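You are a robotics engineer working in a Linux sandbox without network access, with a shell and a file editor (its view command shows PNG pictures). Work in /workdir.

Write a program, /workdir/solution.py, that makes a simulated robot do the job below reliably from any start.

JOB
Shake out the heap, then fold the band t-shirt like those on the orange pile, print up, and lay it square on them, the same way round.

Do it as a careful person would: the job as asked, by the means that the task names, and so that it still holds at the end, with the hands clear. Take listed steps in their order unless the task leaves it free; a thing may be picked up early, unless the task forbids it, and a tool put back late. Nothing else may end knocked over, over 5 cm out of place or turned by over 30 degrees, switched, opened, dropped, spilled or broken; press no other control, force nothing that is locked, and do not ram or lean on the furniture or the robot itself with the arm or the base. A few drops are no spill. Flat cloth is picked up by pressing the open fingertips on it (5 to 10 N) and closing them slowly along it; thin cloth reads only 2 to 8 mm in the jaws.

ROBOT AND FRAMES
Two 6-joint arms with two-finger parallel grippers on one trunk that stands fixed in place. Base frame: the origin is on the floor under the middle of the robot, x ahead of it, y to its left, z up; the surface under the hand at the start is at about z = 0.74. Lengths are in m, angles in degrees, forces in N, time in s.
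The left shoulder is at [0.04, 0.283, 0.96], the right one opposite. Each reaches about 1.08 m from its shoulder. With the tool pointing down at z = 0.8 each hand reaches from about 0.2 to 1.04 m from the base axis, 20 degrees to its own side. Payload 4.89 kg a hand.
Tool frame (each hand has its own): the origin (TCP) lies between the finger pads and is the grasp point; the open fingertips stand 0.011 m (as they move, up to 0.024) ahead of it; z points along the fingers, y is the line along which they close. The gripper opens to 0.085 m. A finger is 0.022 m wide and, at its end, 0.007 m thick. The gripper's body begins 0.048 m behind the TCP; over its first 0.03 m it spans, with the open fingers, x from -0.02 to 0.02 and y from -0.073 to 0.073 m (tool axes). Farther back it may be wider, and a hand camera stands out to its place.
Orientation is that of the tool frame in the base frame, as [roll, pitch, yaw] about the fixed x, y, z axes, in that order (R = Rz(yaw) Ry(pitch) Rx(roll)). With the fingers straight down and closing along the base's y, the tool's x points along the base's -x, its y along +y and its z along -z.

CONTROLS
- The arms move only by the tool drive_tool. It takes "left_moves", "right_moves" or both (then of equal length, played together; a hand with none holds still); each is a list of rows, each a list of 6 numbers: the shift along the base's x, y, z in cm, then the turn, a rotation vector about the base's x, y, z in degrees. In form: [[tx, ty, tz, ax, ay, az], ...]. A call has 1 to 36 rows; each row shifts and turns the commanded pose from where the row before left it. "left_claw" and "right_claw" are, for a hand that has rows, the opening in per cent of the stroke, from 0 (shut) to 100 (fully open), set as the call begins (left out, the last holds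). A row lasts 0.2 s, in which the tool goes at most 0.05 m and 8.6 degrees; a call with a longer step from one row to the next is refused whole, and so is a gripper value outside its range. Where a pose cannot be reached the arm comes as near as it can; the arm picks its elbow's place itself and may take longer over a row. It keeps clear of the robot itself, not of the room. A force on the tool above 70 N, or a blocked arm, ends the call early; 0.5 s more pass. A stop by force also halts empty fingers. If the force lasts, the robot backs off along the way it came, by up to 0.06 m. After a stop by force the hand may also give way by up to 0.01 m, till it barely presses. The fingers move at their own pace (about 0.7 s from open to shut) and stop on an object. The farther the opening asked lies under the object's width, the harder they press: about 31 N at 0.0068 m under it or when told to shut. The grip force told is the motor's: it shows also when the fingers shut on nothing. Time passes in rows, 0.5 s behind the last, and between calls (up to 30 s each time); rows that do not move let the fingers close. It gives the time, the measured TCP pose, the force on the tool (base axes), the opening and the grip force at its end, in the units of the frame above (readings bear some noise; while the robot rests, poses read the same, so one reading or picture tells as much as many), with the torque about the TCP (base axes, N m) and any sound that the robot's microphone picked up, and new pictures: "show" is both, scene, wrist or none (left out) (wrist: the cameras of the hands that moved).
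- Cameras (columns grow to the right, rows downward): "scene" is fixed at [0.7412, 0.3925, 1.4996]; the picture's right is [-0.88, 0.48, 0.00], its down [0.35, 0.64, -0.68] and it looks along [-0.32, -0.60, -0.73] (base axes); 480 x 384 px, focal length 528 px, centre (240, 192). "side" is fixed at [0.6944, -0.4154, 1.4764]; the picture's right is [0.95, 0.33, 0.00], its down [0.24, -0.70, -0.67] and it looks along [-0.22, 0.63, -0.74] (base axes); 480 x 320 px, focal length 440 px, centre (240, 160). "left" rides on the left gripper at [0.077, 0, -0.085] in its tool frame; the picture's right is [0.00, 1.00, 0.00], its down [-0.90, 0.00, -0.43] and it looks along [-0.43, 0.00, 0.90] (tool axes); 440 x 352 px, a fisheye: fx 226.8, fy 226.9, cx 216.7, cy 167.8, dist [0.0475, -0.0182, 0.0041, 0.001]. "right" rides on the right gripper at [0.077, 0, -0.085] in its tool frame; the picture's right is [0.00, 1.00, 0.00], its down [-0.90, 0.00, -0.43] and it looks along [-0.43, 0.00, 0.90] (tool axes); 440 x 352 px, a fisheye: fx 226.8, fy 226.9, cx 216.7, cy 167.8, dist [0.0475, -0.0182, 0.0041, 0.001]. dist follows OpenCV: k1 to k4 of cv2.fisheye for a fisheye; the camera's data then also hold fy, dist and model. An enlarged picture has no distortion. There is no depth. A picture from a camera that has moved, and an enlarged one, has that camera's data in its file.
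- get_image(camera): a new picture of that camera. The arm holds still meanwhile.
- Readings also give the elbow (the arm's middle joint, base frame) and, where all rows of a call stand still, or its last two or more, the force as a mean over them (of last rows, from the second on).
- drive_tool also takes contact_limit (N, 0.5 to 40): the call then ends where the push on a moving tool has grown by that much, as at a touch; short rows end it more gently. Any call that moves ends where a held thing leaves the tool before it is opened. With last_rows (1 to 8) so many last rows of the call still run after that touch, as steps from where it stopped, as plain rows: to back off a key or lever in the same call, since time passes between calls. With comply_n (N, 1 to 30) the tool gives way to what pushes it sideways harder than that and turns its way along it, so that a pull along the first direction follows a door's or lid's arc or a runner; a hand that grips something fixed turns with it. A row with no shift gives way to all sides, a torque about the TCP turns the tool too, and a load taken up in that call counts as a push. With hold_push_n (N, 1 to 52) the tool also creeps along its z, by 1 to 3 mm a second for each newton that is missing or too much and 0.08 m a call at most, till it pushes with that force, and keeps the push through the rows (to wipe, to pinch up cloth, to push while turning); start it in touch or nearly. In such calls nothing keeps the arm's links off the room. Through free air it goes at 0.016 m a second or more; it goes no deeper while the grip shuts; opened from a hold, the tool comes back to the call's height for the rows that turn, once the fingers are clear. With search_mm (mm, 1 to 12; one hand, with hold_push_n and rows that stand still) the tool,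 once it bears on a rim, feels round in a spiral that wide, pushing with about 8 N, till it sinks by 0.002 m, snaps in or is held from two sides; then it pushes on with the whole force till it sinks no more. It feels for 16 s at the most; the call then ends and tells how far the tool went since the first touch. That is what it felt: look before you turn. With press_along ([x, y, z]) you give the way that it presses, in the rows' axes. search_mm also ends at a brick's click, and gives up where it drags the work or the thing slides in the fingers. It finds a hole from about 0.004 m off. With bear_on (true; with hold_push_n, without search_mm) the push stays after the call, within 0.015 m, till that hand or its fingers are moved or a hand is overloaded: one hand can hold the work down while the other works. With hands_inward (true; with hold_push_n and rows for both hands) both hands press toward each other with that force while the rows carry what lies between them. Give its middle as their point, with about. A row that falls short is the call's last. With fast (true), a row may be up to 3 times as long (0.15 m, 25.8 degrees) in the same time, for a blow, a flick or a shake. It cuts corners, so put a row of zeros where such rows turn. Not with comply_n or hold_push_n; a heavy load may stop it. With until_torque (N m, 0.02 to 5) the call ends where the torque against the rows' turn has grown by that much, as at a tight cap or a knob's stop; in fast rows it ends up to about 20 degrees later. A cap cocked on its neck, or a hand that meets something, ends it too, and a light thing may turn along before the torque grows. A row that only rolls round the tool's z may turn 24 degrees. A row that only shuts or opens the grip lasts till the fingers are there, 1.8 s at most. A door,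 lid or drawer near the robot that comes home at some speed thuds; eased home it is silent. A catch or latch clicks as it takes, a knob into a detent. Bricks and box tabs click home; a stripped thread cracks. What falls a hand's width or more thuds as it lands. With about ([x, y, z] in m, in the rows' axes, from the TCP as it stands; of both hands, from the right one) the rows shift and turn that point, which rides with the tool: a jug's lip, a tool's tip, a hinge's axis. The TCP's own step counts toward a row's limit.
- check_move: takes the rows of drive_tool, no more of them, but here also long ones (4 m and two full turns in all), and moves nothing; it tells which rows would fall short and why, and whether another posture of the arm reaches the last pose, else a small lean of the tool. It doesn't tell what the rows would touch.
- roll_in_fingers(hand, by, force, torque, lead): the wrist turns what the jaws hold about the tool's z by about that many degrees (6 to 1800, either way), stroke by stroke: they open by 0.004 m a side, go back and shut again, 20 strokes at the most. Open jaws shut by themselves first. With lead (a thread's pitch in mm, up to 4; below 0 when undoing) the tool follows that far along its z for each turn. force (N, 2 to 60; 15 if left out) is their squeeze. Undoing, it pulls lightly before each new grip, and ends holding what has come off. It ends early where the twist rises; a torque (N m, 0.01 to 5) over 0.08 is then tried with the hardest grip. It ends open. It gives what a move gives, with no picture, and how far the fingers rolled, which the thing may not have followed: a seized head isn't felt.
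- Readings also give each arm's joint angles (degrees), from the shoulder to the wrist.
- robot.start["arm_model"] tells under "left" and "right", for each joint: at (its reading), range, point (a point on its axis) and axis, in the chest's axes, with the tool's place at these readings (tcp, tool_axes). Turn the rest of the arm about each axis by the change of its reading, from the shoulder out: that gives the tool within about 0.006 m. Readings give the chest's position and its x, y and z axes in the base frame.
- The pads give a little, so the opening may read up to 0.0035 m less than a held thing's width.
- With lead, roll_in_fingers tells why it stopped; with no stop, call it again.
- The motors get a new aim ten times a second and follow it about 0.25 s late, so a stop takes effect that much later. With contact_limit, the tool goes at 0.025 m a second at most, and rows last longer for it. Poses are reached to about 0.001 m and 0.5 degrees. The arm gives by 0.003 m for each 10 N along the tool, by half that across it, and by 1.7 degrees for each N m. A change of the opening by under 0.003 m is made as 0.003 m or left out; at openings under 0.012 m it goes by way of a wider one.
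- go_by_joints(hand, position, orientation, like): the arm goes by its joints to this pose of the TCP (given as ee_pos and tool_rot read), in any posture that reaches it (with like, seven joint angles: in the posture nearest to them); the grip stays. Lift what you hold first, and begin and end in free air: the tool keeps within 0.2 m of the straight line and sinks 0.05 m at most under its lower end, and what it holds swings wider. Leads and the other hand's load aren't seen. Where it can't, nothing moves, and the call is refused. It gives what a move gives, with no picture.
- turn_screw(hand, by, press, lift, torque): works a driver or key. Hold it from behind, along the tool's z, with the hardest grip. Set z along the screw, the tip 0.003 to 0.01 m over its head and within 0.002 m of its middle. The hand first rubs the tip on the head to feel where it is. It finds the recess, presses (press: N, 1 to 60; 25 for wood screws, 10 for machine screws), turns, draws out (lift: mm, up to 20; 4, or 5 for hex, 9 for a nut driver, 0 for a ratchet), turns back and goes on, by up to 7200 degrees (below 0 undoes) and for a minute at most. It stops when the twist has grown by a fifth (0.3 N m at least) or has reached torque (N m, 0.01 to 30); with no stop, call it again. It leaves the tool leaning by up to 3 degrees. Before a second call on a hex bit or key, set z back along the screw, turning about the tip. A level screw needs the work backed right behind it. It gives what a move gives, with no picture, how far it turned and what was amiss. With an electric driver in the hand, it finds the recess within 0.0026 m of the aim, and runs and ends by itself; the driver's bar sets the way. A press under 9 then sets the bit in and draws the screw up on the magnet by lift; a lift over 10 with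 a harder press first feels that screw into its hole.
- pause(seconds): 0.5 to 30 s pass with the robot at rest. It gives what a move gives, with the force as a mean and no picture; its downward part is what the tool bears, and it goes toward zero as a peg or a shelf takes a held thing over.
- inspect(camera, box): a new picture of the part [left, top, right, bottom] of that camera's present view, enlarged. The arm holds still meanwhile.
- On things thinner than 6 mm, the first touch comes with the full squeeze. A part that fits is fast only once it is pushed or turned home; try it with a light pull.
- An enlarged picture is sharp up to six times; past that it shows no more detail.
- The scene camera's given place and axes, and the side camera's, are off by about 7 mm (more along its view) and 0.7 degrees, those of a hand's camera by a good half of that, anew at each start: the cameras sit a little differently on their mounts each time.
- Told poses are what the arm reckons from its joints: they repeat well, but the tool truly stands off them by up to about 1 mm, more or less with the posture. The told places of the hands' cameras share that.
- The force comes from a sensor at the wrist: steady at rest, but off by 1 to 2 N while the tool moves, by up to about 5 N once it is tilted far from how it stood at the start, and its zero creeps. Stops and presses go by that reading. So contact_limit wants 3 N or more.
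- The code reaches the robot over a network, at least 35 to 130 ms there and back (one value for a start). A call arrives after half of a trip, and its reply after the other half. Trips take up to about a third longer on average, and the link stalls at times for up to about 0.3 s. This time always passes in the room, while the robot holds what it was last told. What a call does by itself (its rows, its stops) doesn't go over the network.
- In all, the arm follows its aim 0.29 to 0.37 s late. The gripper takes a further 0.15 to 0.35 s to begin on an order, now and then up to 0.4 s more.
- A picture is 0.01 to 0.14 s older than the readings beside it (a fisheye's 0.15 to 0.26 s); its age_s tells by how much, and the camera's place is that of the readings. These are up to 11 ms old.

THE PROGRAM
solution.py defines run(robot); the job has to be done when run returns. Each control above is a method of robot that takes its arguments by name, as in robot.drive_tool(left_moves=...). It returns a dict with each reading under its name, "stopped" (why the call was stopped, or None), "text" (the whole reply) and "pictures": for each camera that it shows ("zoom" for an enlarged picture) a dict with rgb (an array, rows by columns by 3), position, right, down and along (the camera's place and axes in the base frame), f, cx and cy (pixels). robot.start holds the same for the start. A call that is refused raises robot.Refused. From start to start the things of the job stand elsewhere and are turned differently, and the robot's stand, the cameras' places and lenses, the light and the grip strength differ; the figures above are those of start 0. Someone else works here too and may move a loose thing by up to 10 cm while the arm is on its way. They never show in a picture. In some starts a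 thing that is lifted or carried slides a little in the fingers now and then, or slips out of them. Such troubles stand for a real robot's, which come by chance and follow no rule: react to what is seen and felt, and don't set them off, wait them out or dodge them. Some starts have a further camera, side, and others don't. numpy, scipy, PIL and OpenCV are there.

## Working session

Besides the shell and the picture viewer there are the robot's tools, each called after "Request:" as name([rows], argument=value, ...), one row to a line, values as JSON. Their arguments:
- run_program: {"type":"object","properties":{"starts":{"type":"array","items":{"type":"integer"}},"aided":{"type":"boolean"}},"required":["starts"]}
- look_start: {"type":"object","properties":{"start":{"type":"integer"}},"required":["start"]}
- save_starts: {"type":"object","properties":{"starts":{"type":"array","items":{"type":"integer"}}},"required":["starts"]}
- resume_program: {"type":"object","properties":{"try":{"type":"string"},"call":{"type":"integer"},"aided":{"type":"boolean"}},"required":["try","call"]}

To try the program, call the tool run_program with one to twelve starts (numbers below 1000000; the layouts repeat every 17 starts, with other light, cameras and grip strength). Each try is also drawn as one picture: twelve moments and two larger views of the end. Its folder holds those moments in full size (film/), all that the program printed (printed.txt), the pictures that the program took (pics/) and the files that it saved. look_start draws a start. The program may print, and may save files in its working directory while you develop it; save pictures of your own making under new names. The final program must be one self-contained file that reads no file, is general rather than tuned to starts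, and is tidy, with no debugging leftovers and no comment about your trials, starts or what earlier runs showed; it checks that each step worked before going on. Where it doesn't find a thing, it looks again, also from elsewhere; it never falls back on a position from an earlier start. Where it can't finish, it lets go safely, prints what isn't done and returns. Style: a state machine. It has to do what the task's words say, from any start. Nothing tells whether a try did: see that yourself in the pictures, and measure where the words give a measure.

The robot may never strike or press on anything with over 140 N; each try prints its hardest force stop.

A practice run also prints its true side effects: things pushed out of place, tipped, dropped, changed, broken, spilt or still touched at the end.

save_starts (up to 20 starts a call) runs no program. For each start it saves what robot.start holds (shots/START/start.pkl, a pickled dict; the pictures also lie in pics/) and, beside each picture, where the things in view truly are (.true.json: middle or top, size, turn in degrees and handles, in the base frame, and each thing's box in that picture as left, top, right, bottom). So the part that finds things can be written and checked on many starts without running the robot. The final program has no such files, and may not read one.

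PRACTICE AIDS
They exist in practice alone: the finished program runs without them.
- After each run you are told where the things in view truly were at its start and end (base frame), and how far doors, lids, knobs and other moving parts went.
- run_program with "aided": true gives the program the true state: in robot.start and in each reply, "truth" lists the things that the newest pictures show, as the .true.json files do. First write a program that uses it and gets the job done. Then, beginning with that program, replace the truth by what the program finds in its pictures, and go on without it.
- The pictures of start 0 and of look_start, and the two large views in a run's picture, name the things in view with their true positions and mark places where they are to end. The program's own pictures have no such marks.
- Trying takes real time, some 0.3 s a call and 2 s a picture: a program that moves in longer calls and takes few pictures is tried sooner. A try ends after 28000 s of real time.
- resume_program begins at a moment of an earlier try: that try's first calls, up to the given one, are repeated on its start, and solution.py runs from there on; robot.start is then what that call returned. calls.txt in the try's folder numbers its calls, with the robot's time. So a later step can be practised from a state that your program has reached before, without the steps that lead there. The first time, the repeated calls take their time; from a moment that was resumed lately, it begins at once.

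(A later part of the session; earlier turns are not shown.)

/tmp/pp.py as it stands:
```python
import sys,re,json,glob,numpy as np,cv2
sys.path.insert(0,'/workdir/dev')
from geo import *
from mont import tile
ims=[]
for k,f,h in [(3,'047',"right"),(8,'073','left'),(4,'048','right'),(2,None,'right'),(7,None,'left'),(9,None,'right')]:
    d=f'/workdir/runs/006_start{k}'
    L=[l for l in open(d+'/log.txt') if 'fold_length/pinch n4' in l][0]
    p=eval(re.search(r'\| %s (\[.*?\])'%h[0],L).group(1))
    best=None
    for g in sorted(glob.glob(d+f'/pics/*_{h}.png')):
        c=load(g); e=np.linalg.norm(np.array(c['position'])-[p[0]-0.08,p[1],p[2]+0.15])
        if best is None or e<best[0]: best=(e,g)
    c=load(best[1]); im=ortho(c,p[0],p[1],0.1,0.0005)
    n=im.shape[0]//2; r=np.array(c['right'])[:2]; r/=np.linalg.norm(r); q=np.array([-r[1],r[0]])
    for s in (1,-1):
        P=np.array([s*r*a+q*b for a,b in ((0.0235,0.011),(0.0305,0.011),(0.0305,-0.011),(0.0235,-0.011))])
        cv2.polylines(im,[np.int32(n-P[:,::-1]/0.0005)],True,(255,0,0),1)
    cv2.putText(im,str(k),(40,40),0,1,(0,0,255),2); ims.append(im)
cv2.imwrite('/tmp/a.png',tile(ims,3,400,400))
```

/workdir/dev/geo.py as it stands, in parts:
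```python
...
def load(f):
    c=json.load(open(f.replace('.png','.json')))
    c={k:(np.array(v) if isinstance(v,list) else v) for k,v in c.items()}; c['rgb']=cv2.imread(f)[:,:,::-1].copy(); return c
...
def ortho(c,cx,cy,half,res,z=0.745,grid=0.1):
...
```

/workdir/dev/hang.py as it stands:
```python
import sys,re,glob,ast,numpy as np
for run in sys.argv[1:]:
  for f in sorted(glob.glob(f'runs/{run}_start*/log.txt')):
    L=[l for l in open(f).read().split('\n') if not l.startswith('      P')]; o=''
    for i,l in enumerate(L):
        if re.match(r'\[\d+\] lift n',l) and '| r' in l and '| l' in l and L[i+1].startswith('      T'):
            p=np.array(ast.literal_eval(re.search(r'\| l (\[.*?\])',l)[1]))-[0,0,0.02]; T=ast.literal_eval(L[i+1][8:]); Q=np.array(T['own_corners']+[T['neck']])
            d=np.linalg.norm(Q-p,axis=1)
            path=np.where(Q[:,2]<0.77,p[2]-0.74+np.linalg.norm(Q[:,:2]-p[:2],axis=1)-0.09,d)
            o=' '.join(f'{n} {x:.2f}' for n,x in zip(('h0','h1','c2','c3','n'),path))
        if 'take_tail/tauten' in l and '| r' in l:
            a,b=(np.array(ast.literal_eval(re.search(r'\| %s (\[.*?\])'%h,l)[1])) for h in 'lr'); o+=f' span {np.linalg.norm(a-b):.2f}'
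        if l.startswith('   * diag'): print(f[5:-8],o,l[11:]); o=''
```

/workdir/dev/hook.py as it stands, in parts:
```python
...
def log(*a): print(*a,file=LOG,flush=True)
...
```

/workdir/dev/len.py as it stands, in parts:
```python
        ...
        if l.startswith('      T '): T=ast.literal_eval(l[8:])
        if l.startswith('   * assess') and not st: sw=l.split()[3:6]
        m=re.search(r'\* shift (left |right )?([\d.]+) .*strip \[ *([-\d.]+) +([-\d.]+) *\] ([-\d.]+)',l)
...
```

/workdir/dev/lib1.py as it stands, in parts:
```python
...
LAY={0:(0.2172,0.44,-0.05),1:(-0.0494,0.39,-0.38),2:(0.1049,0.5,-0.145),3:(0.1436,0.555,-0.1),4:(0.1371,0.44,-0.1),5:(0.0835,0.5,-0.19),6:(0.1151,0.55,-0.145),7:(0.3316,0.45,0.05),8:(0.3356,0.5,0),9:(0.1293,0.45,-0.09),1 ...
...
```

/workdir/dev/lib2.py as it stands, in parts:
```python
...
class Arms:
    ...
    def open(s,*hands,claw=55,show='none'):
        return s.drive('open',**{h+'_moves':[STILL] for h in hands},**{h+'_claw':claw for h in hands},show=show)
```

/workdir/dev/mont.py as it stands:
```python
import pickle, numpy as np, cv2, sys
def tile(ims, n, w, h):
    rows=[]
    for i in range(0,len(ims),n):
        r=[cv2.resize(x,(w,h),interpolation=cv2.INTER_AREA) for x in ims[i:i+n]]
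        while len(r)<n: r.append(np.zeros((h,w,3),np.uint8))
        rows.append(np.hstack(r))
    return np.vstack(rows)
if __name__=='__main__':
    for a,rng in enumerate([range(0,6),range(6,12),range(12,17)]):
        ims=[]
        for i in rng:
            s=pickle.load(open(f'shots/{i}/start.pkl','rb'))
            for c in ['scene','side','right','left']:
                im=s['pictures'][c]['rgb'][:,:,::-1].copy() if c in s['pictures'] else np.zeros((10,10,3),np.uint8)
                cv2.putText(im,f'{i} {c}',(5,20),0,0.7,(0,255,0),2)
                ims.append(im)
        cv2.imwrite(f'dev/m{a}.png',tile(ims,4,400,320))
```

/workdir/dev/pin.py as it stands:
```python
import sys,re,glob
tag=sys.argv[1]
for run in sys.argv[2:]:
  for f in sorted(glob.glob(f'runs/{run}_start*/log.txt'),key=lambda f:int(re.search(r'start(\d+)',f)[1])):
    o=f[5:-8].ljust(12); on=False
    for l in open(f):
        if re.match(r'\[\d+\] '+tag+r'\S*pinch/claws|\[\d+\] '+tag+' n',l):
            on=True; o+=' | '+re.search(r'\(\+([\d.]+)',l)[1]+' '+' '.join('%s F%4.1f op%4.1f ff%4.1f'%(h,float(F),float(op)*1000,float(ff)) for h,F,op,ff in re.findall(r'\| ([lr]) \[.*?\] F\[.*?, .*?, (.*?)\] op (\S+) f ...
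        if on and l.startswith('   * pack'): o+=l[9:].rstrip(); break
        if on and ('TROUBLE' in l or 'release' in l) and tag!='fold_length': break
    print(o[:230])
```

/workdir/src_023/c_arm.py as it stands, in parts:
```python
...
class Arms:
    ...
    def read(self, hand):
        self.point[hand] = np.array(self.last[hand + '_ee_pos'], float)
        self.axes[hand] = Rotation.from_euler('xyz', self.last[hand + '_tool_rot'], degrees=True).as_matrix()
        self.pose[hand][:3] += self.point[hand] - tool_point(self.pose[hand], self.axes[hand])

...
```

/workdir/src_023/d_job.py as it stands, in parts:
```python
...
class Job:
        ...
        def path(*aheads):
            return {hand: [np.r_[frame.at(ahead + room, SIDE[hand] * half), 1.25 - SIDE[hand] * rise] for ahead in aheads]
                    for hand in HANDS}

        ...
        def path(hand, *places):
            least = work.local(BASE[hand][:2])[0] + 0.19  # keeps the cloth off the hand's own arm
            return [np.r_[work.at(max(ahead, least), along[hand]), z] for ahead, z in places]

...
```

```bash
cd /workdir; for k in 120 121 122 124 125 126 128 130 131 133 135 136; do echo "== $k (L$((k%17)))"; grep -E "^   \* (diag|mirror|flat|assess|pack|laid|TROUBLE|steep)" runs/023_start$k/log.txt | cut -c6-75 | tr '\n' ';' | sed 's/  */ /g'; echo; done; python dev/pin.py fold_length 023; python dev/hang.py 023 | cut -c1-130
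```

```text
== 120 (L1)
diag 1 0.0051 True 116.5 [-0.563 0.28 ];assess 68.7 0.683 0.493 0.704 False;flat 0.0062 73.0 [0.298 0.366];TROUBLE lift the cloth is out of reach;assess 68.6 0.682 0.491 0.706 False;flat 0.006 72.5 [0.303 0.366];assess 68.6 0.668 0.269 0.929 False;TROUBLE fold_length the cloth is not in the fingers;assess -111.4 0.357 0.291 0.886 True;pack -110.5 0.349 0.286 0.888 [0.144 0.006];pack -111.6 0.351 0.296 0.859 [0.151 0.011];laid over [0.016 0.013] label [-0.035 0.002] 1.4;laid over [-0. 0.011] label [-0.012 0.004] 2.3;
== 121 (L2)
diag 1 0.0037 True 138.5 [-0.548 0.253];assess 93.0 0.678 0.508 0.723 False;flat 0.0068 97.0 [0.291 0.374];steep 0.69;diag 1 0.0129 False 107.0 [-0.635 0.199];mirror 0.0115 -113.5 [0.108 0.075];steep 0.79;diag 1 0.0102 False -161.5 [-0.217 0.419];mirror 0.0036 -124.0 [-0.026 0.143];steep 0.75;diag 1 0.0085 False 131.0 [-0.558 0.295];mirror 0.0117 -171.5 [-0.224 0.322];steep 0.8;diag 1 0.0043 True 148.0 [-0.542 0.302];assess 93.5 0.689 0.517 0.67 False;flat 0.0102 102.5 [0.26 0.395];assess 92.3 0.679 0.289 0.877 False;assess -91.1 0.368 0.314 0.896 True;pack -91.3 0.361 0.306 0.897 [ 0.166 -0.007];pack -91.6 0.359 0.305 0.894 [ 0.169 -0.008];laid over [0.007 0.026] label [-0.004 -0.015] 1.3;laid over [-0.002 0.018] label [ 0.003 -0.005] -1.5;
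== 122 (L3)
diag 1 0.003 True 134.5 [-0.526 0.227];assess 92.8 0.671 0.499 0.726 False;flat 0.0075 92.0 [0.31 0.362];steep 0.76;diag 1 0.0089 True -152.0 [-0.195 0.388];mirror 0.0036 -136.0 [-0.103 0.265];steep 0.78;diag 1 0.0056 False 132.0 [-0.582 0.283];assess 90.0 0.654 0.447 0.521 False;flat 0.0166 -92.0 [ 0.117 -0.325];steep 0.75;diag 1 0.0039 False 135.0 [-0.549 0.316];assess 130.5 0.654 0.473 0.492 False;flat 0.0163 -87.5 [ 0.175 -0.345];steep 0.79;diag 1 0.0036 True 143.0 [-0.55 0.299];assess 125.3 0.657 0.506 0.63 False;flat 0.015 95.0 [0.296 0.363];assess 92.4 0.653 0.314 0.741 False;flat 0.0173 90.0 [0.325 0.482];
== 124 (L5)
diag 1 0.0052 True 137.5 [-0.564 0.266];assess 92.4 0.678 0.498 0.71 False;flat 0.0064 97.5 [0.295 0.367];TROUBLE lift the cloth is out of reach;assess 92.1 0.681 0.496 0.705 False;flat 0.0064 97.5 [0.295 0.367];assess 91.7 0.671 0.269 0.916 False;assess -90.0 0.375 0.285 0.896 True;pack -90.6 0.367 0.279 0.903 [0.171 0.002];pack -90.2 0.367 0.282 0.916 [ 0.178 -0.002];laid over [0.021 0.029] label [ 0.003 -0.017] -2.7;laid over [0.02 0.01] label [0.009 0.003] -1.3;laid over [0.006 0.006] label [0.021 0.009] -4.4;
== 125 (L6)
diag 1 0.0054 True 138.0 [-0.55 0.243];assess 92.7 0.66 0.494 0.716 False;flat 0.0078 96.5 [0.289 0.362];steep 0.74;diag 1 0.0086 True -148.5 [-0.178 0.35 ];mirror 0.0031 -137.0 [-0.11 0.264];steep 0.78;diag 1 0.0094 False 130.5 [-0.568 0.295];mirror 0.0112 35.5 [-0.23 -0.505];steep 0.79;diag 1 0.005 False 150.0 [-0.543 0.324];assess -88.1 0.661 0.494 0.663 True;flat 0.0123 98.0 [0.289 0.365];assess 92.2 0.662 0.465 0.748 False;flat 0.0112 94.5 [0.31 0.329];assess 90.7 0.655 0.283 0.913 False;assess -95.7 0.348 0.342 0.878 True;flat 0.0194 -35.0 [ 0.281 -0.207];
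== 126 (L7)
diag 1 0.0039 True 135.5 [-0.56 0.258];assess 91.4 0.697 0.499 0.691 False;flat 0.0077 94.5 [0.304 0.362];steep 0.8;diag 1 0.0092 True -151.0 [-0.18 0.396];mirror 0.0037 -136.0 [-0.094 0.261];steep 0.77;diag 1 0.0061 False 135.0 [-0.538 0.321];assess 91.6 0.689 0.496 0.726 False;flat 0.0065 93.5 [0.306 0.375];assess 90.0 0.675 0.267 0.92 False;assess -90.0 0.372 0.288 0.899 True;pack -93.0 0.363 0.285 0.896 [0.18 0.003];pack -92.8 0.357 0.282 0.887 [0.18 0.002];laid over [0.016 0.016] label [ 0.005 -0.008] -1.5;laid over [-0.002 0.006] label [ 0.024 -0. ] 0.0;
== 128 (L9)
diag 1 0.0028 True 135.0 [-0.525 0.228];assess 92.0 0.677 0.506 0.718 False;flat 0.0073 93.5 [0.313 0.361];steep 0.69;diag 1 0.0135 False -18.0 [ 0.082 -0.131];mirror 0.0112 37.0 [-0.266 -0.537];steep 0.76;diag 1 0.0111 False -168.0 [-0.193 0.398];mirror 0.008 -119.0 [0.022 0.075];steep 0.71;diag 1 0.011 False 109.0 [-0.506 0.173];mirror 0.0108 33.5 [-0.199 -0.374];steep 0.8;diag 1 0.0094 False -155.5 [-0.207 0.404];mirror 0.0041 -136.0 [-0.094 0.251];
== 130 (L11)
diag 1 0.0035 True 139.5 [-0.552 0.271];assess 92.3 0.69 0.488 0.724 False;flat 0.0067 93.0 [0.312 0.38 ];steep 0.76;diag 1 0.0086 True -152.5 [-0.181 0.38 ];mirror 0.0037 -134.5 [-0.084 0.237];steep 0.79;diag 1 0.0072 False 132.5 [-0.576 0.319];assess 91.6 0.694 0.507 0.738 False;flat 0.005 93.0 [0.301 0.388];assess 92.2 0.684 0.267 0.915 False;assess -88.5 0.372 0.286 0.893 True;pack -90.1 0.365 0.279 0.9 [ 0.168 -0.02 ];pack -90.0 0.358 0.279 0.894 [ 0.17 -0.022];laid over [0.014 0.008] label [ 0.003 -0.027] 3.3;laid over [0.007 0.005] label [ 0.013 -0.018] 4.0;
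== 131 (L12)
diag 1 0.0029 True 136.5 [-0.549 0.252];assess 91.4 0.676 0.495 0.737 False;flat 0.007 90.5 [0.305 0.369];steep 0.78;diag 1 0.0083 True -156.0 [-0.197 0.418];mirror 0.0031 -136.5 [-0.079 0.272];steep 0.8;diag 1 0.0075 False 132.0 [-0.58 0.307];assess 91.5 0.676 0.434 0.485 False;flat 0.0161 -89.5 [ 0.136 -0.337];steep 0.71;diag 1 0.012 False -4.0 [ 0.022 -0.196];mirror 0.0119 33.5 [-0.154 -0.399];steep 0.77;diag 1 0.0076 False -169.5 [-0.234 0.402];mirror 0.0064 -131.5 [-0.054 0.127];
== 133 (L14)
diag 1 0.0036 True 138.5 [-0.561 0.277];assess 93.9 0.673 0.509 0.719 False;flat 0.0075 99.0 [0.269 0.371];TROUBLE lift the cloth is out of reach;assess 94.1 0.673 0.51 0.717 False;flat 0.0076 99.0 [0.273 0.372];assess 95.2 0.665 0.285 0.911 False;assess -84.3 0.37 0.312 0.9 True;pack -86.4 0.361 0.306 0.903 [ 0.168 -0.007];pack -86.7 0.361 0.305 0.913 [ 0.171 -0.007];laid over [0.022 0.019] label [ 0.003 -0.006] 5.5;laid over [0.004 0.019] label [ 0.011 -0.007] 0.7;
== 135 (L16)
diag 1 0.01 False 164.5 [-0.495 0.297];mirror 0.0114 131.0 [-0.641 -0.106];steep 0.59;diag 1 0.0131 False -10.5 [0.003 0.022];mirror 0.0083 -137.5 [-0.007 0.129];steep 0.66;diag 1 0.0084 False -19.0 [ 0.098 -0.09 ];mirror 0.0109 33.5 [-0.206 -0.532];steep 0.76;diag 1 0.0089 True -164.5 [-0.231 0.377];mirror 0.0125 -109.0 [-0.06 -0.046];steep 0.73;diag 1 0.0121 False -14.0 [0.015 0.04 ];mirror 0.0127 43.0 [-0.214 -0.456];
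== 136 (L0)
diag 1 0.0034 True 136.5 [-0.541 0.247];assess 92.1 0.677 0.498 0.716 False;flat 0.0081 96.0 [0.304 0.364];steep 0.7;diag 1 0.0124 False 92.0 [-0.631 0.067];mirror 0.0114 34.0 [-0.252 -0.515];steep 0.78;diag 1 0.0095 False -161.0 [-0.257 0.42 ];mirror 0.003 -131.0 [-0.086 0.223];steep 0.76;TROUBLE take_tail the cloth is not in the fingers;assess 84.6 0.223 0.253 0.785 False;steep 0.57;diag 1 0.0119 False -21.0 [ 0.073 -0.119];mirror 0.011 34.0 [-0.259 -0.513];
023_start120 | 5.8 l F 6.4 op 4.0 ff14.5 r F 6.0 op 2.3 ff 7.8 | 1.5 r F 1.7 op14.0 ff 0.1 | 2.0 r F 2.2 op 1.6 ff40.7 | 6.7 l F 1.9 op 4.0 ff13.7 r F-0.2 op 0.4 ff41.2 -110.5 0.349 0.286 0.888 [0.144 0.006]
023_start121 | 1.8 l F 8.3 op 3.1 ff26.4 r F 5.9 op 3.7 ff25.6 | 6.9 l F 0.8 op 2.5 ff25.5 r F 0.8 op 3.7 ff26.0 -91.3 0.361 0.306 0.897 [ 0.166 -0.007]
023_start122
023_start124 | 5.7 l F10.5 op 4.8 ff 2.5 r F 6.5 op 4.8 ff23.1 | 2.2 l F 2.4 op14.8 ff 0.1 | 2.0 l F 1.8 op 0.0 ff18.6 | 3.2 l F12.5 op 2.8 ff22.8 | 6.1 l F 1.6 op 2.8 ff23.0 r F 0.8 op 4.4 ff22.7 -90.6 0.367 0.279 0.903 [0.171 0.
023_start125 | 5.9 l F 8.9 op 6.5 ff 8.4 r F 5.5 op 2.4 ff40.4 | 6.1 l F-0.1 op 2.4 ff40.5 r F 1.5 op 2.4 ff41.0
023_start126 | 2.9 l F13.1 op 3.9 ff43.9 r F 4.3 op 3.9 ff44.3 | 5.0 l F 1.9 op 3.9 ff44.4 r F-0.2 op 3.9 ff43.4 -93.0 0.363 0.285 0.896 [0.18  0.003]
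023_start128
023_start130 | 1.7 l F 6.4 op 0.0 ff28.8 r F 6.0 op 2.2 ff40.4 | 5.7 l F11.1 op 3.0 ff 5.6 | 2.3 l F 1.6 op14.4 ff 0.0 | 1.9 l F 1.4 op 1.9 ff39.2 | 6.3 l F-0.2 op 1.9 ff39.6 r F 0.9 op 2.2 ff39.6 -90.1 0.365 0.279 0.9 [ 0.168 -0.
023_start131
023_start133 | 2.1 l F 6.2 op 2.4 ff35.4 r F 7.1 op 2.7 ff34.7 | 6.2 l F 0.1 op 2.4 ff35.2 r F 1.4 op 2.7 ff34.8 -86.4 0.361 0.306 0.903 [ 0.168 -0.007]
023_start135
023_start136
023_start120 h0 0.79 h1 0.40 c2 0.04 c3 0.63 n 0.30 span 0.74  0.0051 True 116.5 [-0.563  0.28 ]
023_start121 h0 0.73 h1 0.48 c2 0.03 c3 0.62 n 0.30 span 0.74  0.0037 True 138.5 [-0.548  0.253]
023_start121 h0 0.39 h1 0.03 c2 0.53 c3 0.75 n 0.70 span 0.71  0.0129 False 107.0 [-0.635  0.199]
023_start121 h0 0.04 h1 0.43 c2 0.85 c3 0.54 n 0.74 span 0.80  0.0102 False -161.5 [-0.217  0.419]
023_start121 h0 0.62 h1 0.76 c2 0.64 c3 0.08 n 0.25 span 0.77  0.0085 False 131.0 [-0.558  0.295]
023_start121 h0 0.86 h1 0.62 c2 0.02 c3 0.75 n 0.38 span 0.81  0.0043 True 148.0 [-0.542  0.302]
023_start122 h0 0.69 h1 0.47 c2 0.03 c3 0.63 n 0.29 span 0.72  0.003 True 134.5 [-0.526  0.227]
023_start122 h0 0.42 h1 0.02 c2 0.57 c3 0.78 n 0.73 span 0.78  0.0089 True -152.0 [-0.195  0.388]
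023_start122 h0 0.80 h1 0.64 c2 0.08 c3 0.67 n 0.26 span 0.80  0.0056 False 132.0 [-0.582  0.283]
023_start122 h0 0.82 h1 0.53 c2 0.07 c3 0.57 n 0.25 span 0.76  0.0039 False 135.0 [-0.549  0.316]
023_start122 h0 0.86 h1 0.50 c2 0.04 c3 0.64 n 0.35 span 0.80  0.0036 True 143.0 [-0.55   0.299]
023_start124 h0 0.78 h1 0.46 c2 0.04 c3 0.57 n 0.28 span 0.73  0.0052 True 137.5 [-0.564  0.266]
023_start125 h0 0.78 h1 0.47 c2 0.03 c3 0.61 n 0.29 span 0.71  0.0054 True 138.0 [-0.55   0.243]
023_start125 h0 0.42 h1 0.04 c2 0.55 c3 0.77 n 0.67 span 0.75  0.0086 True -148.5 [-0.178  0.35 ]
023_start125 h0 0.84 h1 0.68 c2 0.10 c3 0.59 n 0.25 span 0.80  0.0094 False 130.5 [-0.568  0.295]
023_start125 h0 0.52 h1 0.88 c2 0.76 c3 0.02 n 0.38 span 0.80  0.005 False 150.0 [-0.543  0.324]
023_start126 h0 0.77 h1 0.48 c2 0.04 c3 0.60 n 0.28 span 0.73  0.0039 True 135.5 [-0.56   0.258]
023_start126 h0 0.53 h1 0.02 c2 0.60 c3 0.83 n 0.74 span 0.81  0.0092 True -151.0 [-0.18   0.396]
023_start126 h0 0.79 h1 0.52 c2 0.07 c3 0.66 n 0.26 span 0.79  0.0061 False 135.0 [-0.538  0.321]
023_start128 h0 0.71 h1 0.49 c2 0.03 c3 0.61 n 0.29 span 0.70  0.0028 True 135.0 [-0.525  0.228]
023_start128 h0 0.44 h1 0.03 c2 0.54 c3 0.74 n 0.71 span 0.70  0.0135 False -18.0 [ 0.082 -0.131]
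023_start128 h0 0.03 h1 0.36 c2 0.80 c3 0.57 n 0.77 span 0.78  0.0111 False -168.0 [-0.193  0.398]
023_start128 h0 0.57 h1 0.78 c2 0.79 c3 0.03 n 0.36 span 0.72  0.011 False 109.0 [-0.506  0.173]
023_start128 h0 0.04 h1 0.41 c2 0.88 c3 0.49 n 0.75 span 0.81  0.0094 False -155.5 [-0.207  0.404]
023_start130 h0 0.75 h1 0.50 c2 0.03 c3 0.66 n 0.30 span 0.75  0.0035 True 139.5 [-0.552  0.271]
023_start130 h0 0.43 h1 0.04 c2 0.56 c3 0.80 n 0.71 span 0.77  0.0086 True -152.5 [-0.181  0.38 ]
023_start130 h0 0.85 h1 0.52 c2 0.10 c3 0.59 n 0.25 span 0.80  0.0072 False 132.5 [-0.576  0.319]
023_start131 h0 0.75 h1 0.50 c2 0.03 c3 0.65 n 0.30 span 0.75  0.0029 True 136.5 [-0.549  0.252]
023_start131 h0 0.47 h1 0.03 c2 0.58 c3 0.76 n 0.72 span 0.80  0.0083 True -156.0 [-0.197  0.418]
023_start131 h0 0.85 h1 0.58 c2 0.09 c3 0.62 n 0.26 span 0.81  0.0075 False 132.0 [-0.58   0.307]
023_start131 h0 0.04 h1 0.35 c2 0.76 c3 0.48 n 0.72 span 0.73  0.012 False -4.0 [ 0.022 -0.196]
023_start131 h0 0.39 h1 0.05 c2 0.58 c3 0.82 n 0.73 span 0.79  0.0076 False -169.5 [-0.234  0.402]
023_start133 h0 0.80 h1 0.49 c2 0.03 c3 0.60 n 0.29 span 0.76  0.0036 True 138.5 [-0.561  0.277]
023_start135 h0 0.73 h1 0.43 c2 0.04 c3 0.72 n 0.36 span 0.69  0.01 False 164.5 [-0.495  0.297]
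023_start135 h0 0.20 h1 0.25 c2 0.55 c3 0.62 n 0.60 span 0.60  0.0131 False -10.5 [0.003 0.022]
023_start135 h0 0.17 h1 0.36 c2 0.61 c3 0.50 n 0.56 span 0.67  0.0084 False -19.0 [ 0.098 -0.09 ]
023_start135 h0 0.37 h1 0.11 c2 0.57 c3 0.76 n 0.76 span 0.77  0.0089 True -164.5 [-0.231  0.377]
023_start135 h0 0.83 h1 0.65 c2 0.01 c3 0.82 n 0.37 span 0.74  0.0121 False -14.0 [0.015 0.04 ]
023_start136 h0 0.77 h1 0.49 c2 0.04 c3 0.63 n 0.29 span 0.73  0.0034 True 136.5 [-0.541  0.247]
023_start136 h0 0.41 h1 0.04 c2 0.55 c3 0.77 n 0.72 span 0.72  0.0124 False 92.0 [-0.631  0.067]
023_start136 h0 0.04 h1 0.38 c2 0.84 c3 0.54 n 0.77 span 0.80  0.0095 False -161.0 [-0.257  0.42 ]
023_start136 h0 0.48 h1 0.28 c2 0.13 c3 0.52 n 0.37 span 0.58  0.0119 False -21.0 [ 0.073 -0.119]
```

```bash
cd /workdir/dev; python d2.py 023 121 122 125 126 128 130 131 135 136
```

```text
(no output)
```

View /tmp/a.png

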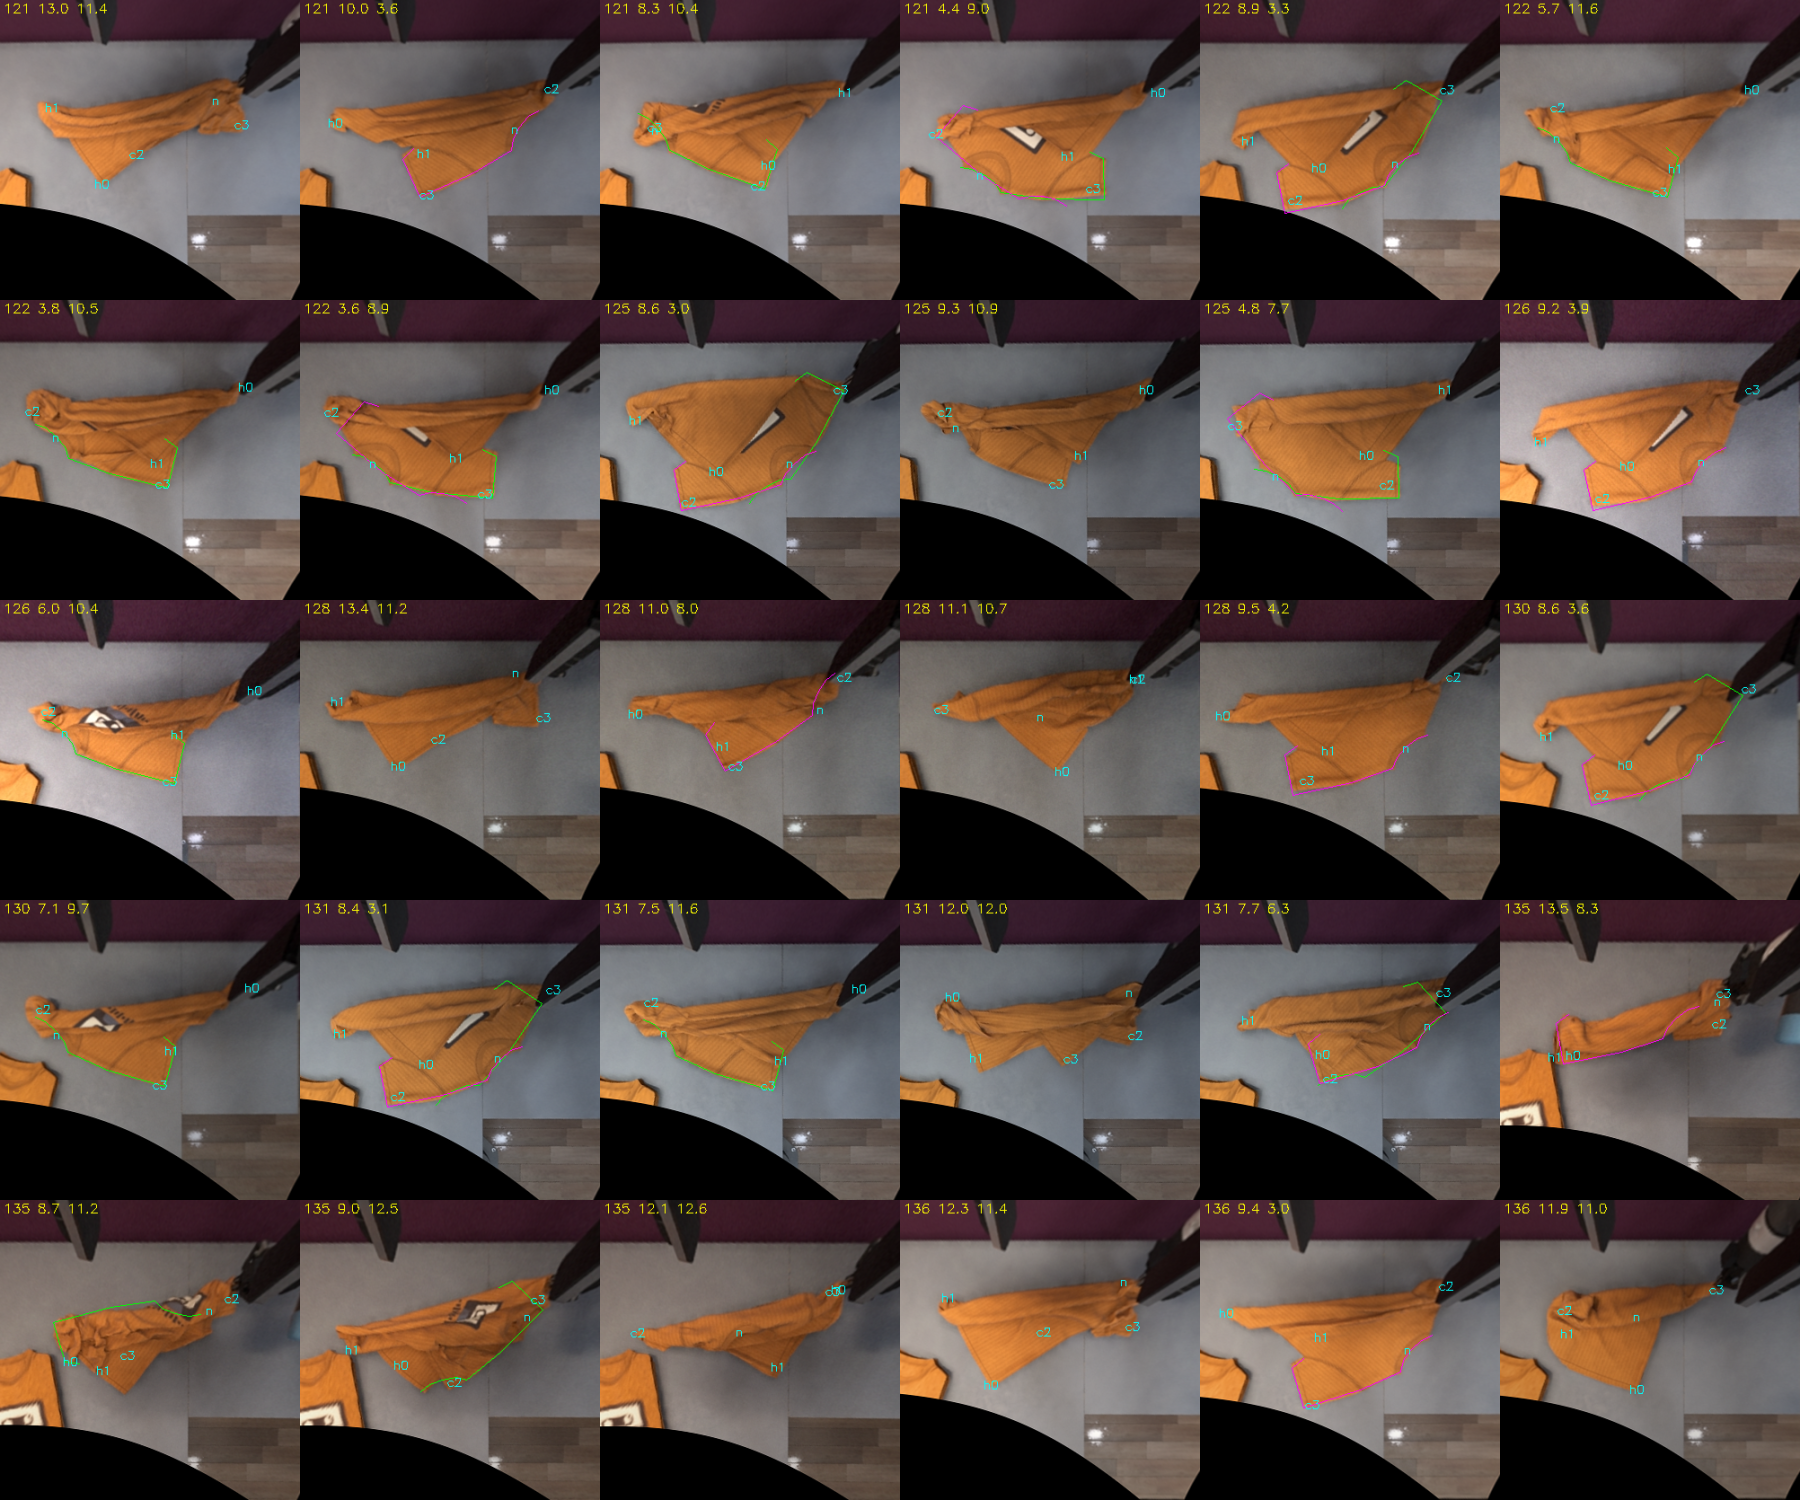

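```bash
cd /workdir; python dev/z.py /tmp/b.png 3 023 laid 0.23 0.001 120 121 124 126 130 133; python dev/f2.py 023 120 121 124 126 130 133; cat dev/z4.py dev/pp.py
```

```text
120 pile est(  -7,  -3) -1.0 lower(   6,  -2) 358 pack -22.6 ['0.351', '0.296'] | over [0.016 0.013] label [-0.035  0.002] 1.4
      before crease L( 285, 114) R( 179,-134) open L( 576,  -5) R( 484,-241) neck( 531,-137) hem( 512, -86)( 468,-177) turn -21 top 0.795
      after  crease L(-190, 132) R(-184,-135) open L( 113, 128) R( 116,-151) neck( 126, -16) hem( 115,   9)( 110, -86) turn -2 top 0.827
121 pile est(  11,   3) -0.3 lower(  16,  -2) -2 pack -360.6 ['0.359', '0.305'] | over [0.007 0.026] label [-0.004 -0.015] 1.3
      before crease L( 255, 156) R( 250,-132) open L( 574, 149) R( 592,-110) neck( 591,   0) hem( 517,  51)( 514,-145) turn 1 top 0.791
      after  crease L(-176, 135) R(-162,-138) open L( 137, 142) R( 157,-147) neck( 165, -13) hem( 109,  32)( 106,-172) turn -0 top 0.823
124 pile est(   0,  -1) -0.8 lower(  14,   5) -2 pack -6.2 ['0.367', '0.282'] | over [0.021 0.029] label [ 0.003 -0.017] -2.7
      before crease L( 268, 109) R( 246,-156) open L( 594,  66) R( 584,-184) neck( 604, -68) hem( 529,  19)( 522, -99) turn -6 top 0.79
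      after  crease L(-182, 131) R(-182,-125) open L( 155,  94) R( 134,-162) neck( 159, -39) hem(  82,  41)(  98, -80) turn -7 top 0.821
126 pile est(   2,  -2) -1.5 lower(  13,   2) -2 pack -5.8 ['0.357', '0.282'] | over [0.016 0.016] label [ 0.005 -0.008] -1.5
      before crease L( 266, 103) R( 245,-172) open L( 603,  51) R( 583,-168) neck( 594, -66) hem( 535,  46)( 515,-117) turn -4 top 0.782
      after  crease L(-178, 137) R(-185,-125) open L( 153, 108) R( 132,-151) neck( 155, -27) hem( 109,  71)(  91, -97) turn -5 top 0.818
130 pile est(   8,   0) -1.2 lower(  15,   3) -3 pack -12.0 ['0.358', '0.279'] | over [0.014 0.008] label [ 0.003 -0.027] 3.3
      before crease L( 290, 160) R( 234,-104) open L( 604,  78) R( 584,-168) neck( 597, -52) hem( 541,  23)( 523, -35) turn -12 top 0.779
      after  crease L(-177, 135) R(-167,-132) open L( 141, 111) R( 171,-143) neck( 164, -23) hem( 106,  31)( 100, -25) turn -3 top 0.813
133 pile est(   7,  -4) -0.3 lower(  16,   0) -2 pack -355.7 ['0.361', '0.305'] | over [0.022 0.019] label [ 0.003 -0.006] 5.5
      before crease L( 230, 162) R( 248,-126) open L( 560, 180) R( 590, -81) neck( 587,  36) hem( 497,  61)( 513, -11) turn 5 top 0.788
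      after  crease L(-187, 137) R(-163,-144) open L( 138, 150) R( 168,-128) neck( 168,   4) hem(  76,  14)( 112, -62) turn 3 top 0.813
import sys,cv2,numpy as np,glob,re
sys.path.insert(0,'/workdir/dev')
from geo import *
from mont import tile
out=sys.argv[1]; n=int(sys.argv[2]); run=sys.argv[3]; ims=[]
for k in map(int,sys.argv[4:]):
    t=open(f'runs/{run}_start{k}/log.txt').read(); fs=sorted(glob.glob(f'runs/{run}_start{k}/pics/*_zoom.png'))
    for m in re.finditer(r'shift (?:left|right) ([\d.]+) strip \[ *([-\d.]+) +([-\d.]+) *\] ([-\d.]+)',t):
        sh,x,y,a=map(float,m.groups()); d=np.array([np.cos(np.radians(a)),np.sin(np.radians(a))]); l=np.array([-d[1],d[0]]); o=np.array([x,y]); res=0.0016
        j=t[:m.start()].count('dbg inspect')-1; row=[]
        for f,s0,s1,sft,z in ((fs[j],0.03,-0.72,0,0.75),(fs[j+1],-0.3,-0.78,sh,0.757)):
            c=load(f); S,A=np.meshgrid(np.arange(s0,s1,-res),np.arange(-0.18,0.18,res)); P=o+(S+sft)[...,None]*d+A[...,None]*l
            u,v,ok=project(c,np.dstack([P,np.full(S.shape,z)])); im=cv2.remap(c['rgb'],u.astype('f'),v.astype('f'),cv2.INTER_CUBIC)[...,::-1].copy()
            for b in (-0.135,0,0.135):
                for s in np.arange(0,-0.7,-0.3445/4): cv2.circle(im,(int((s0-s)/res),int((b+0.18)/res)),1,(0,255,0),-1)
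            row.append(im)
        im=np.hstack(row); cv2.putText(im,f'{k} shift {sh}',(3,14),0,0.5,(0,255,255),1); ims.append(im)
cv2.imwrite(out,tile(ims,n,ims[0].shape[1],ims[0].shape[0]))
import sys,re,glob,ast,numpy as np,cv2
sys.path.insert(0,'/workdir/dev')
from geo import load,ortho
from mont import tile
ims=[]
for a in sys.argv[2:]:
    d='/workdir/runs/%s_start%s'%tuple(a.split('_')); L=open(d+'/log.txt').read().split('\n')
    fs=sorted(glob.glob(d+'/pics/*_left.png')); cams=[load(f) for f in fs]
    for i,l in enumerate(L):
        if re.match(r'\[\d+\] fold_length/(pinch_end/)?pinch n',l) and L[i+1].startswith('      '):
            p=np.array(ast.literal_eval(re.search(r'\| l (\[.*?\])',l)[1])); c=min(cams,key=lambda c:abs(np.linalg.norm(c['position']-p)-0.1147)+abs(c['position'][2]-p[2]-0.085)*0.1+np.linalg.norm(c['position']-p))
            im=ortho(c,p[0],p[1],0.09,0.00075,z=0.748,grid=0)
            ax=np.array(c['right'][:2]); ax/=np.linalg.norm(ax); n=np.array([-ax[1],ax[0]])
            for s in (1,-1):
                q=[p[:2]+s*0.0235*ax+t*0.011*n for t in (1,-1)]; q=[(int((p[1]+0.09-v[1])/0.00075),int((p[0]+0.09-v[0])/0.00075)) for v in q]; cv2.line(im,q[0],q[1],(0,255,0),2)
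            cl=next(x for x in L[i:] if 'claws' in x); m=re.search(r'\| l .*? op (\S+) ff (\S+)',cl)
            cv2.putText(im,f'{a} {float(m[1])*1000:.1f} {m[2]}',(3,14),0,0.5,(0,255,255),1); ims.append(im)
cv2.imwrite(sys.argv[1],tile(ims,6,240,240))
```

View /tmp/b.png

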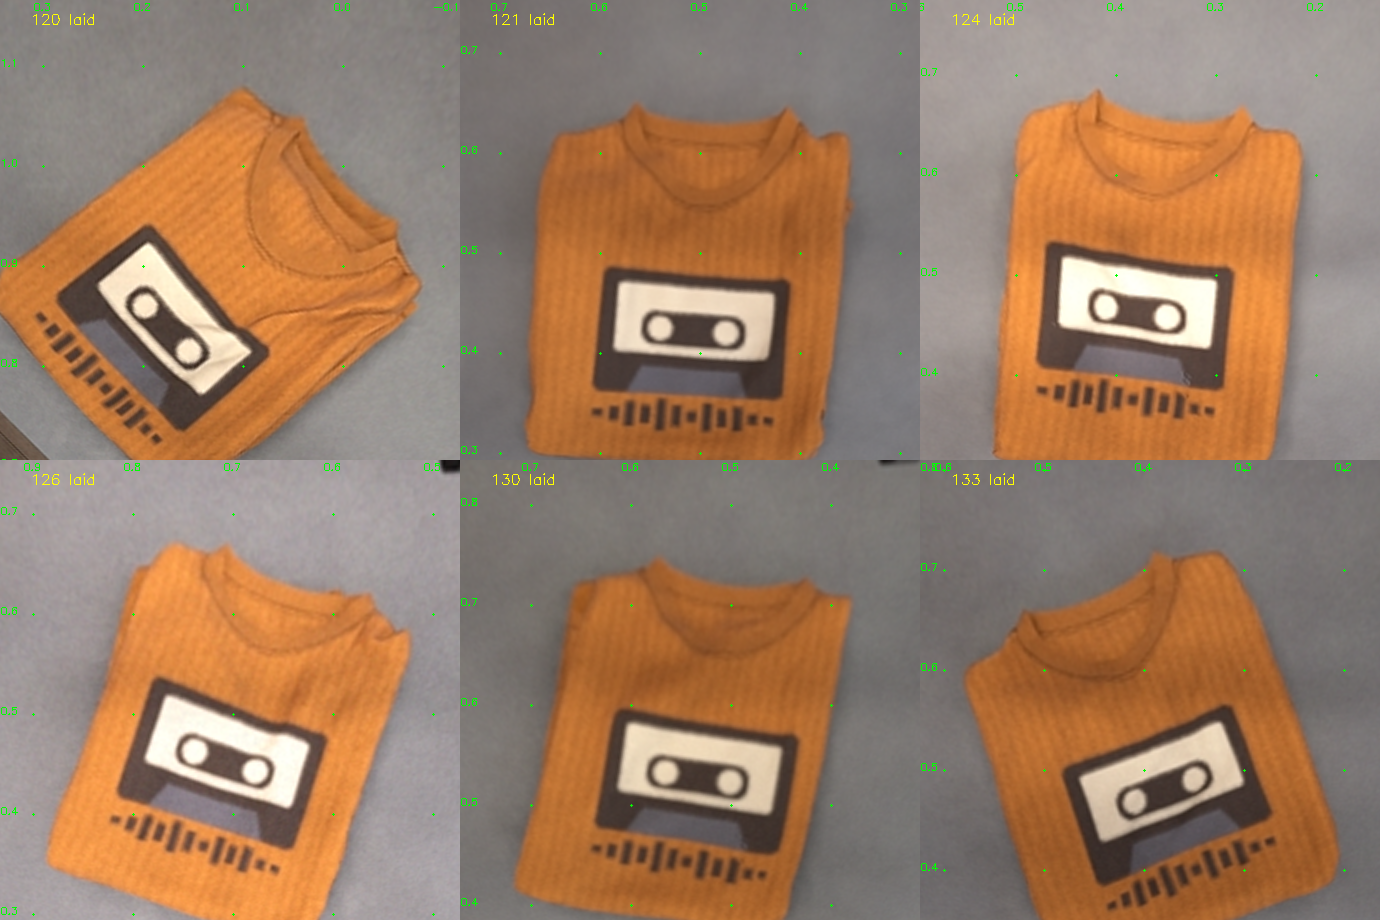

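```bash
cd /workdir; python dev/pp.py /tmp/p.png 023_121 023_124 023_125 023_126 023_130 023_133; python dev/z4.py /tmp/s.png 2 023 120 121 124 125 126 130 133; python - <<'EOF'
import sys,glob,re,cv2,numpy as np
sys.path.insert(0,'dev')
from geo import *
from mont import tile
from lib1 import LAY
ims=[]
for k in (121,122,125,131):
    L=open(f'runs/023_start{k}/log.txt').read().split('\n'); fs=sorted(glob.glob(f'runs/023_start{k}/pics/*_zoom.png')); j=-1; n=0
    for i,l in enumerate(L):
        if 'inspect' in l and l.startswith('['):
            j+=1
            if L[i-1].startswith('   * assess') and float(L[i-1].split()[4])>0.4:
                n+=1
                if n==1: continue
                X,Y=LAY[k%17][1:]; im=ortho(load(fs[j]),X+0.17,Y+0.03,0.45,0.002,grid=0); cv2.putText(im,f'{k} #{n}',(3,20),0,0.6,(0,255,255),1); ims.append(im)
cv2.imwrite('/tmp/f.png',tile(ims,4,450,450))
a,b=cv2.imread('/tmp/p.png'),cv2.imread('/tmp/s.png'); w=max(a.shape[1],b.shape[1]); cv2.imwrite('/tmp/ps.png',np.vstack([np.pad(x,((0,0),(0,w-x.shape[1]),(0,0))) for x in (a,b)]))
EOF
```

```text
(no output)
```

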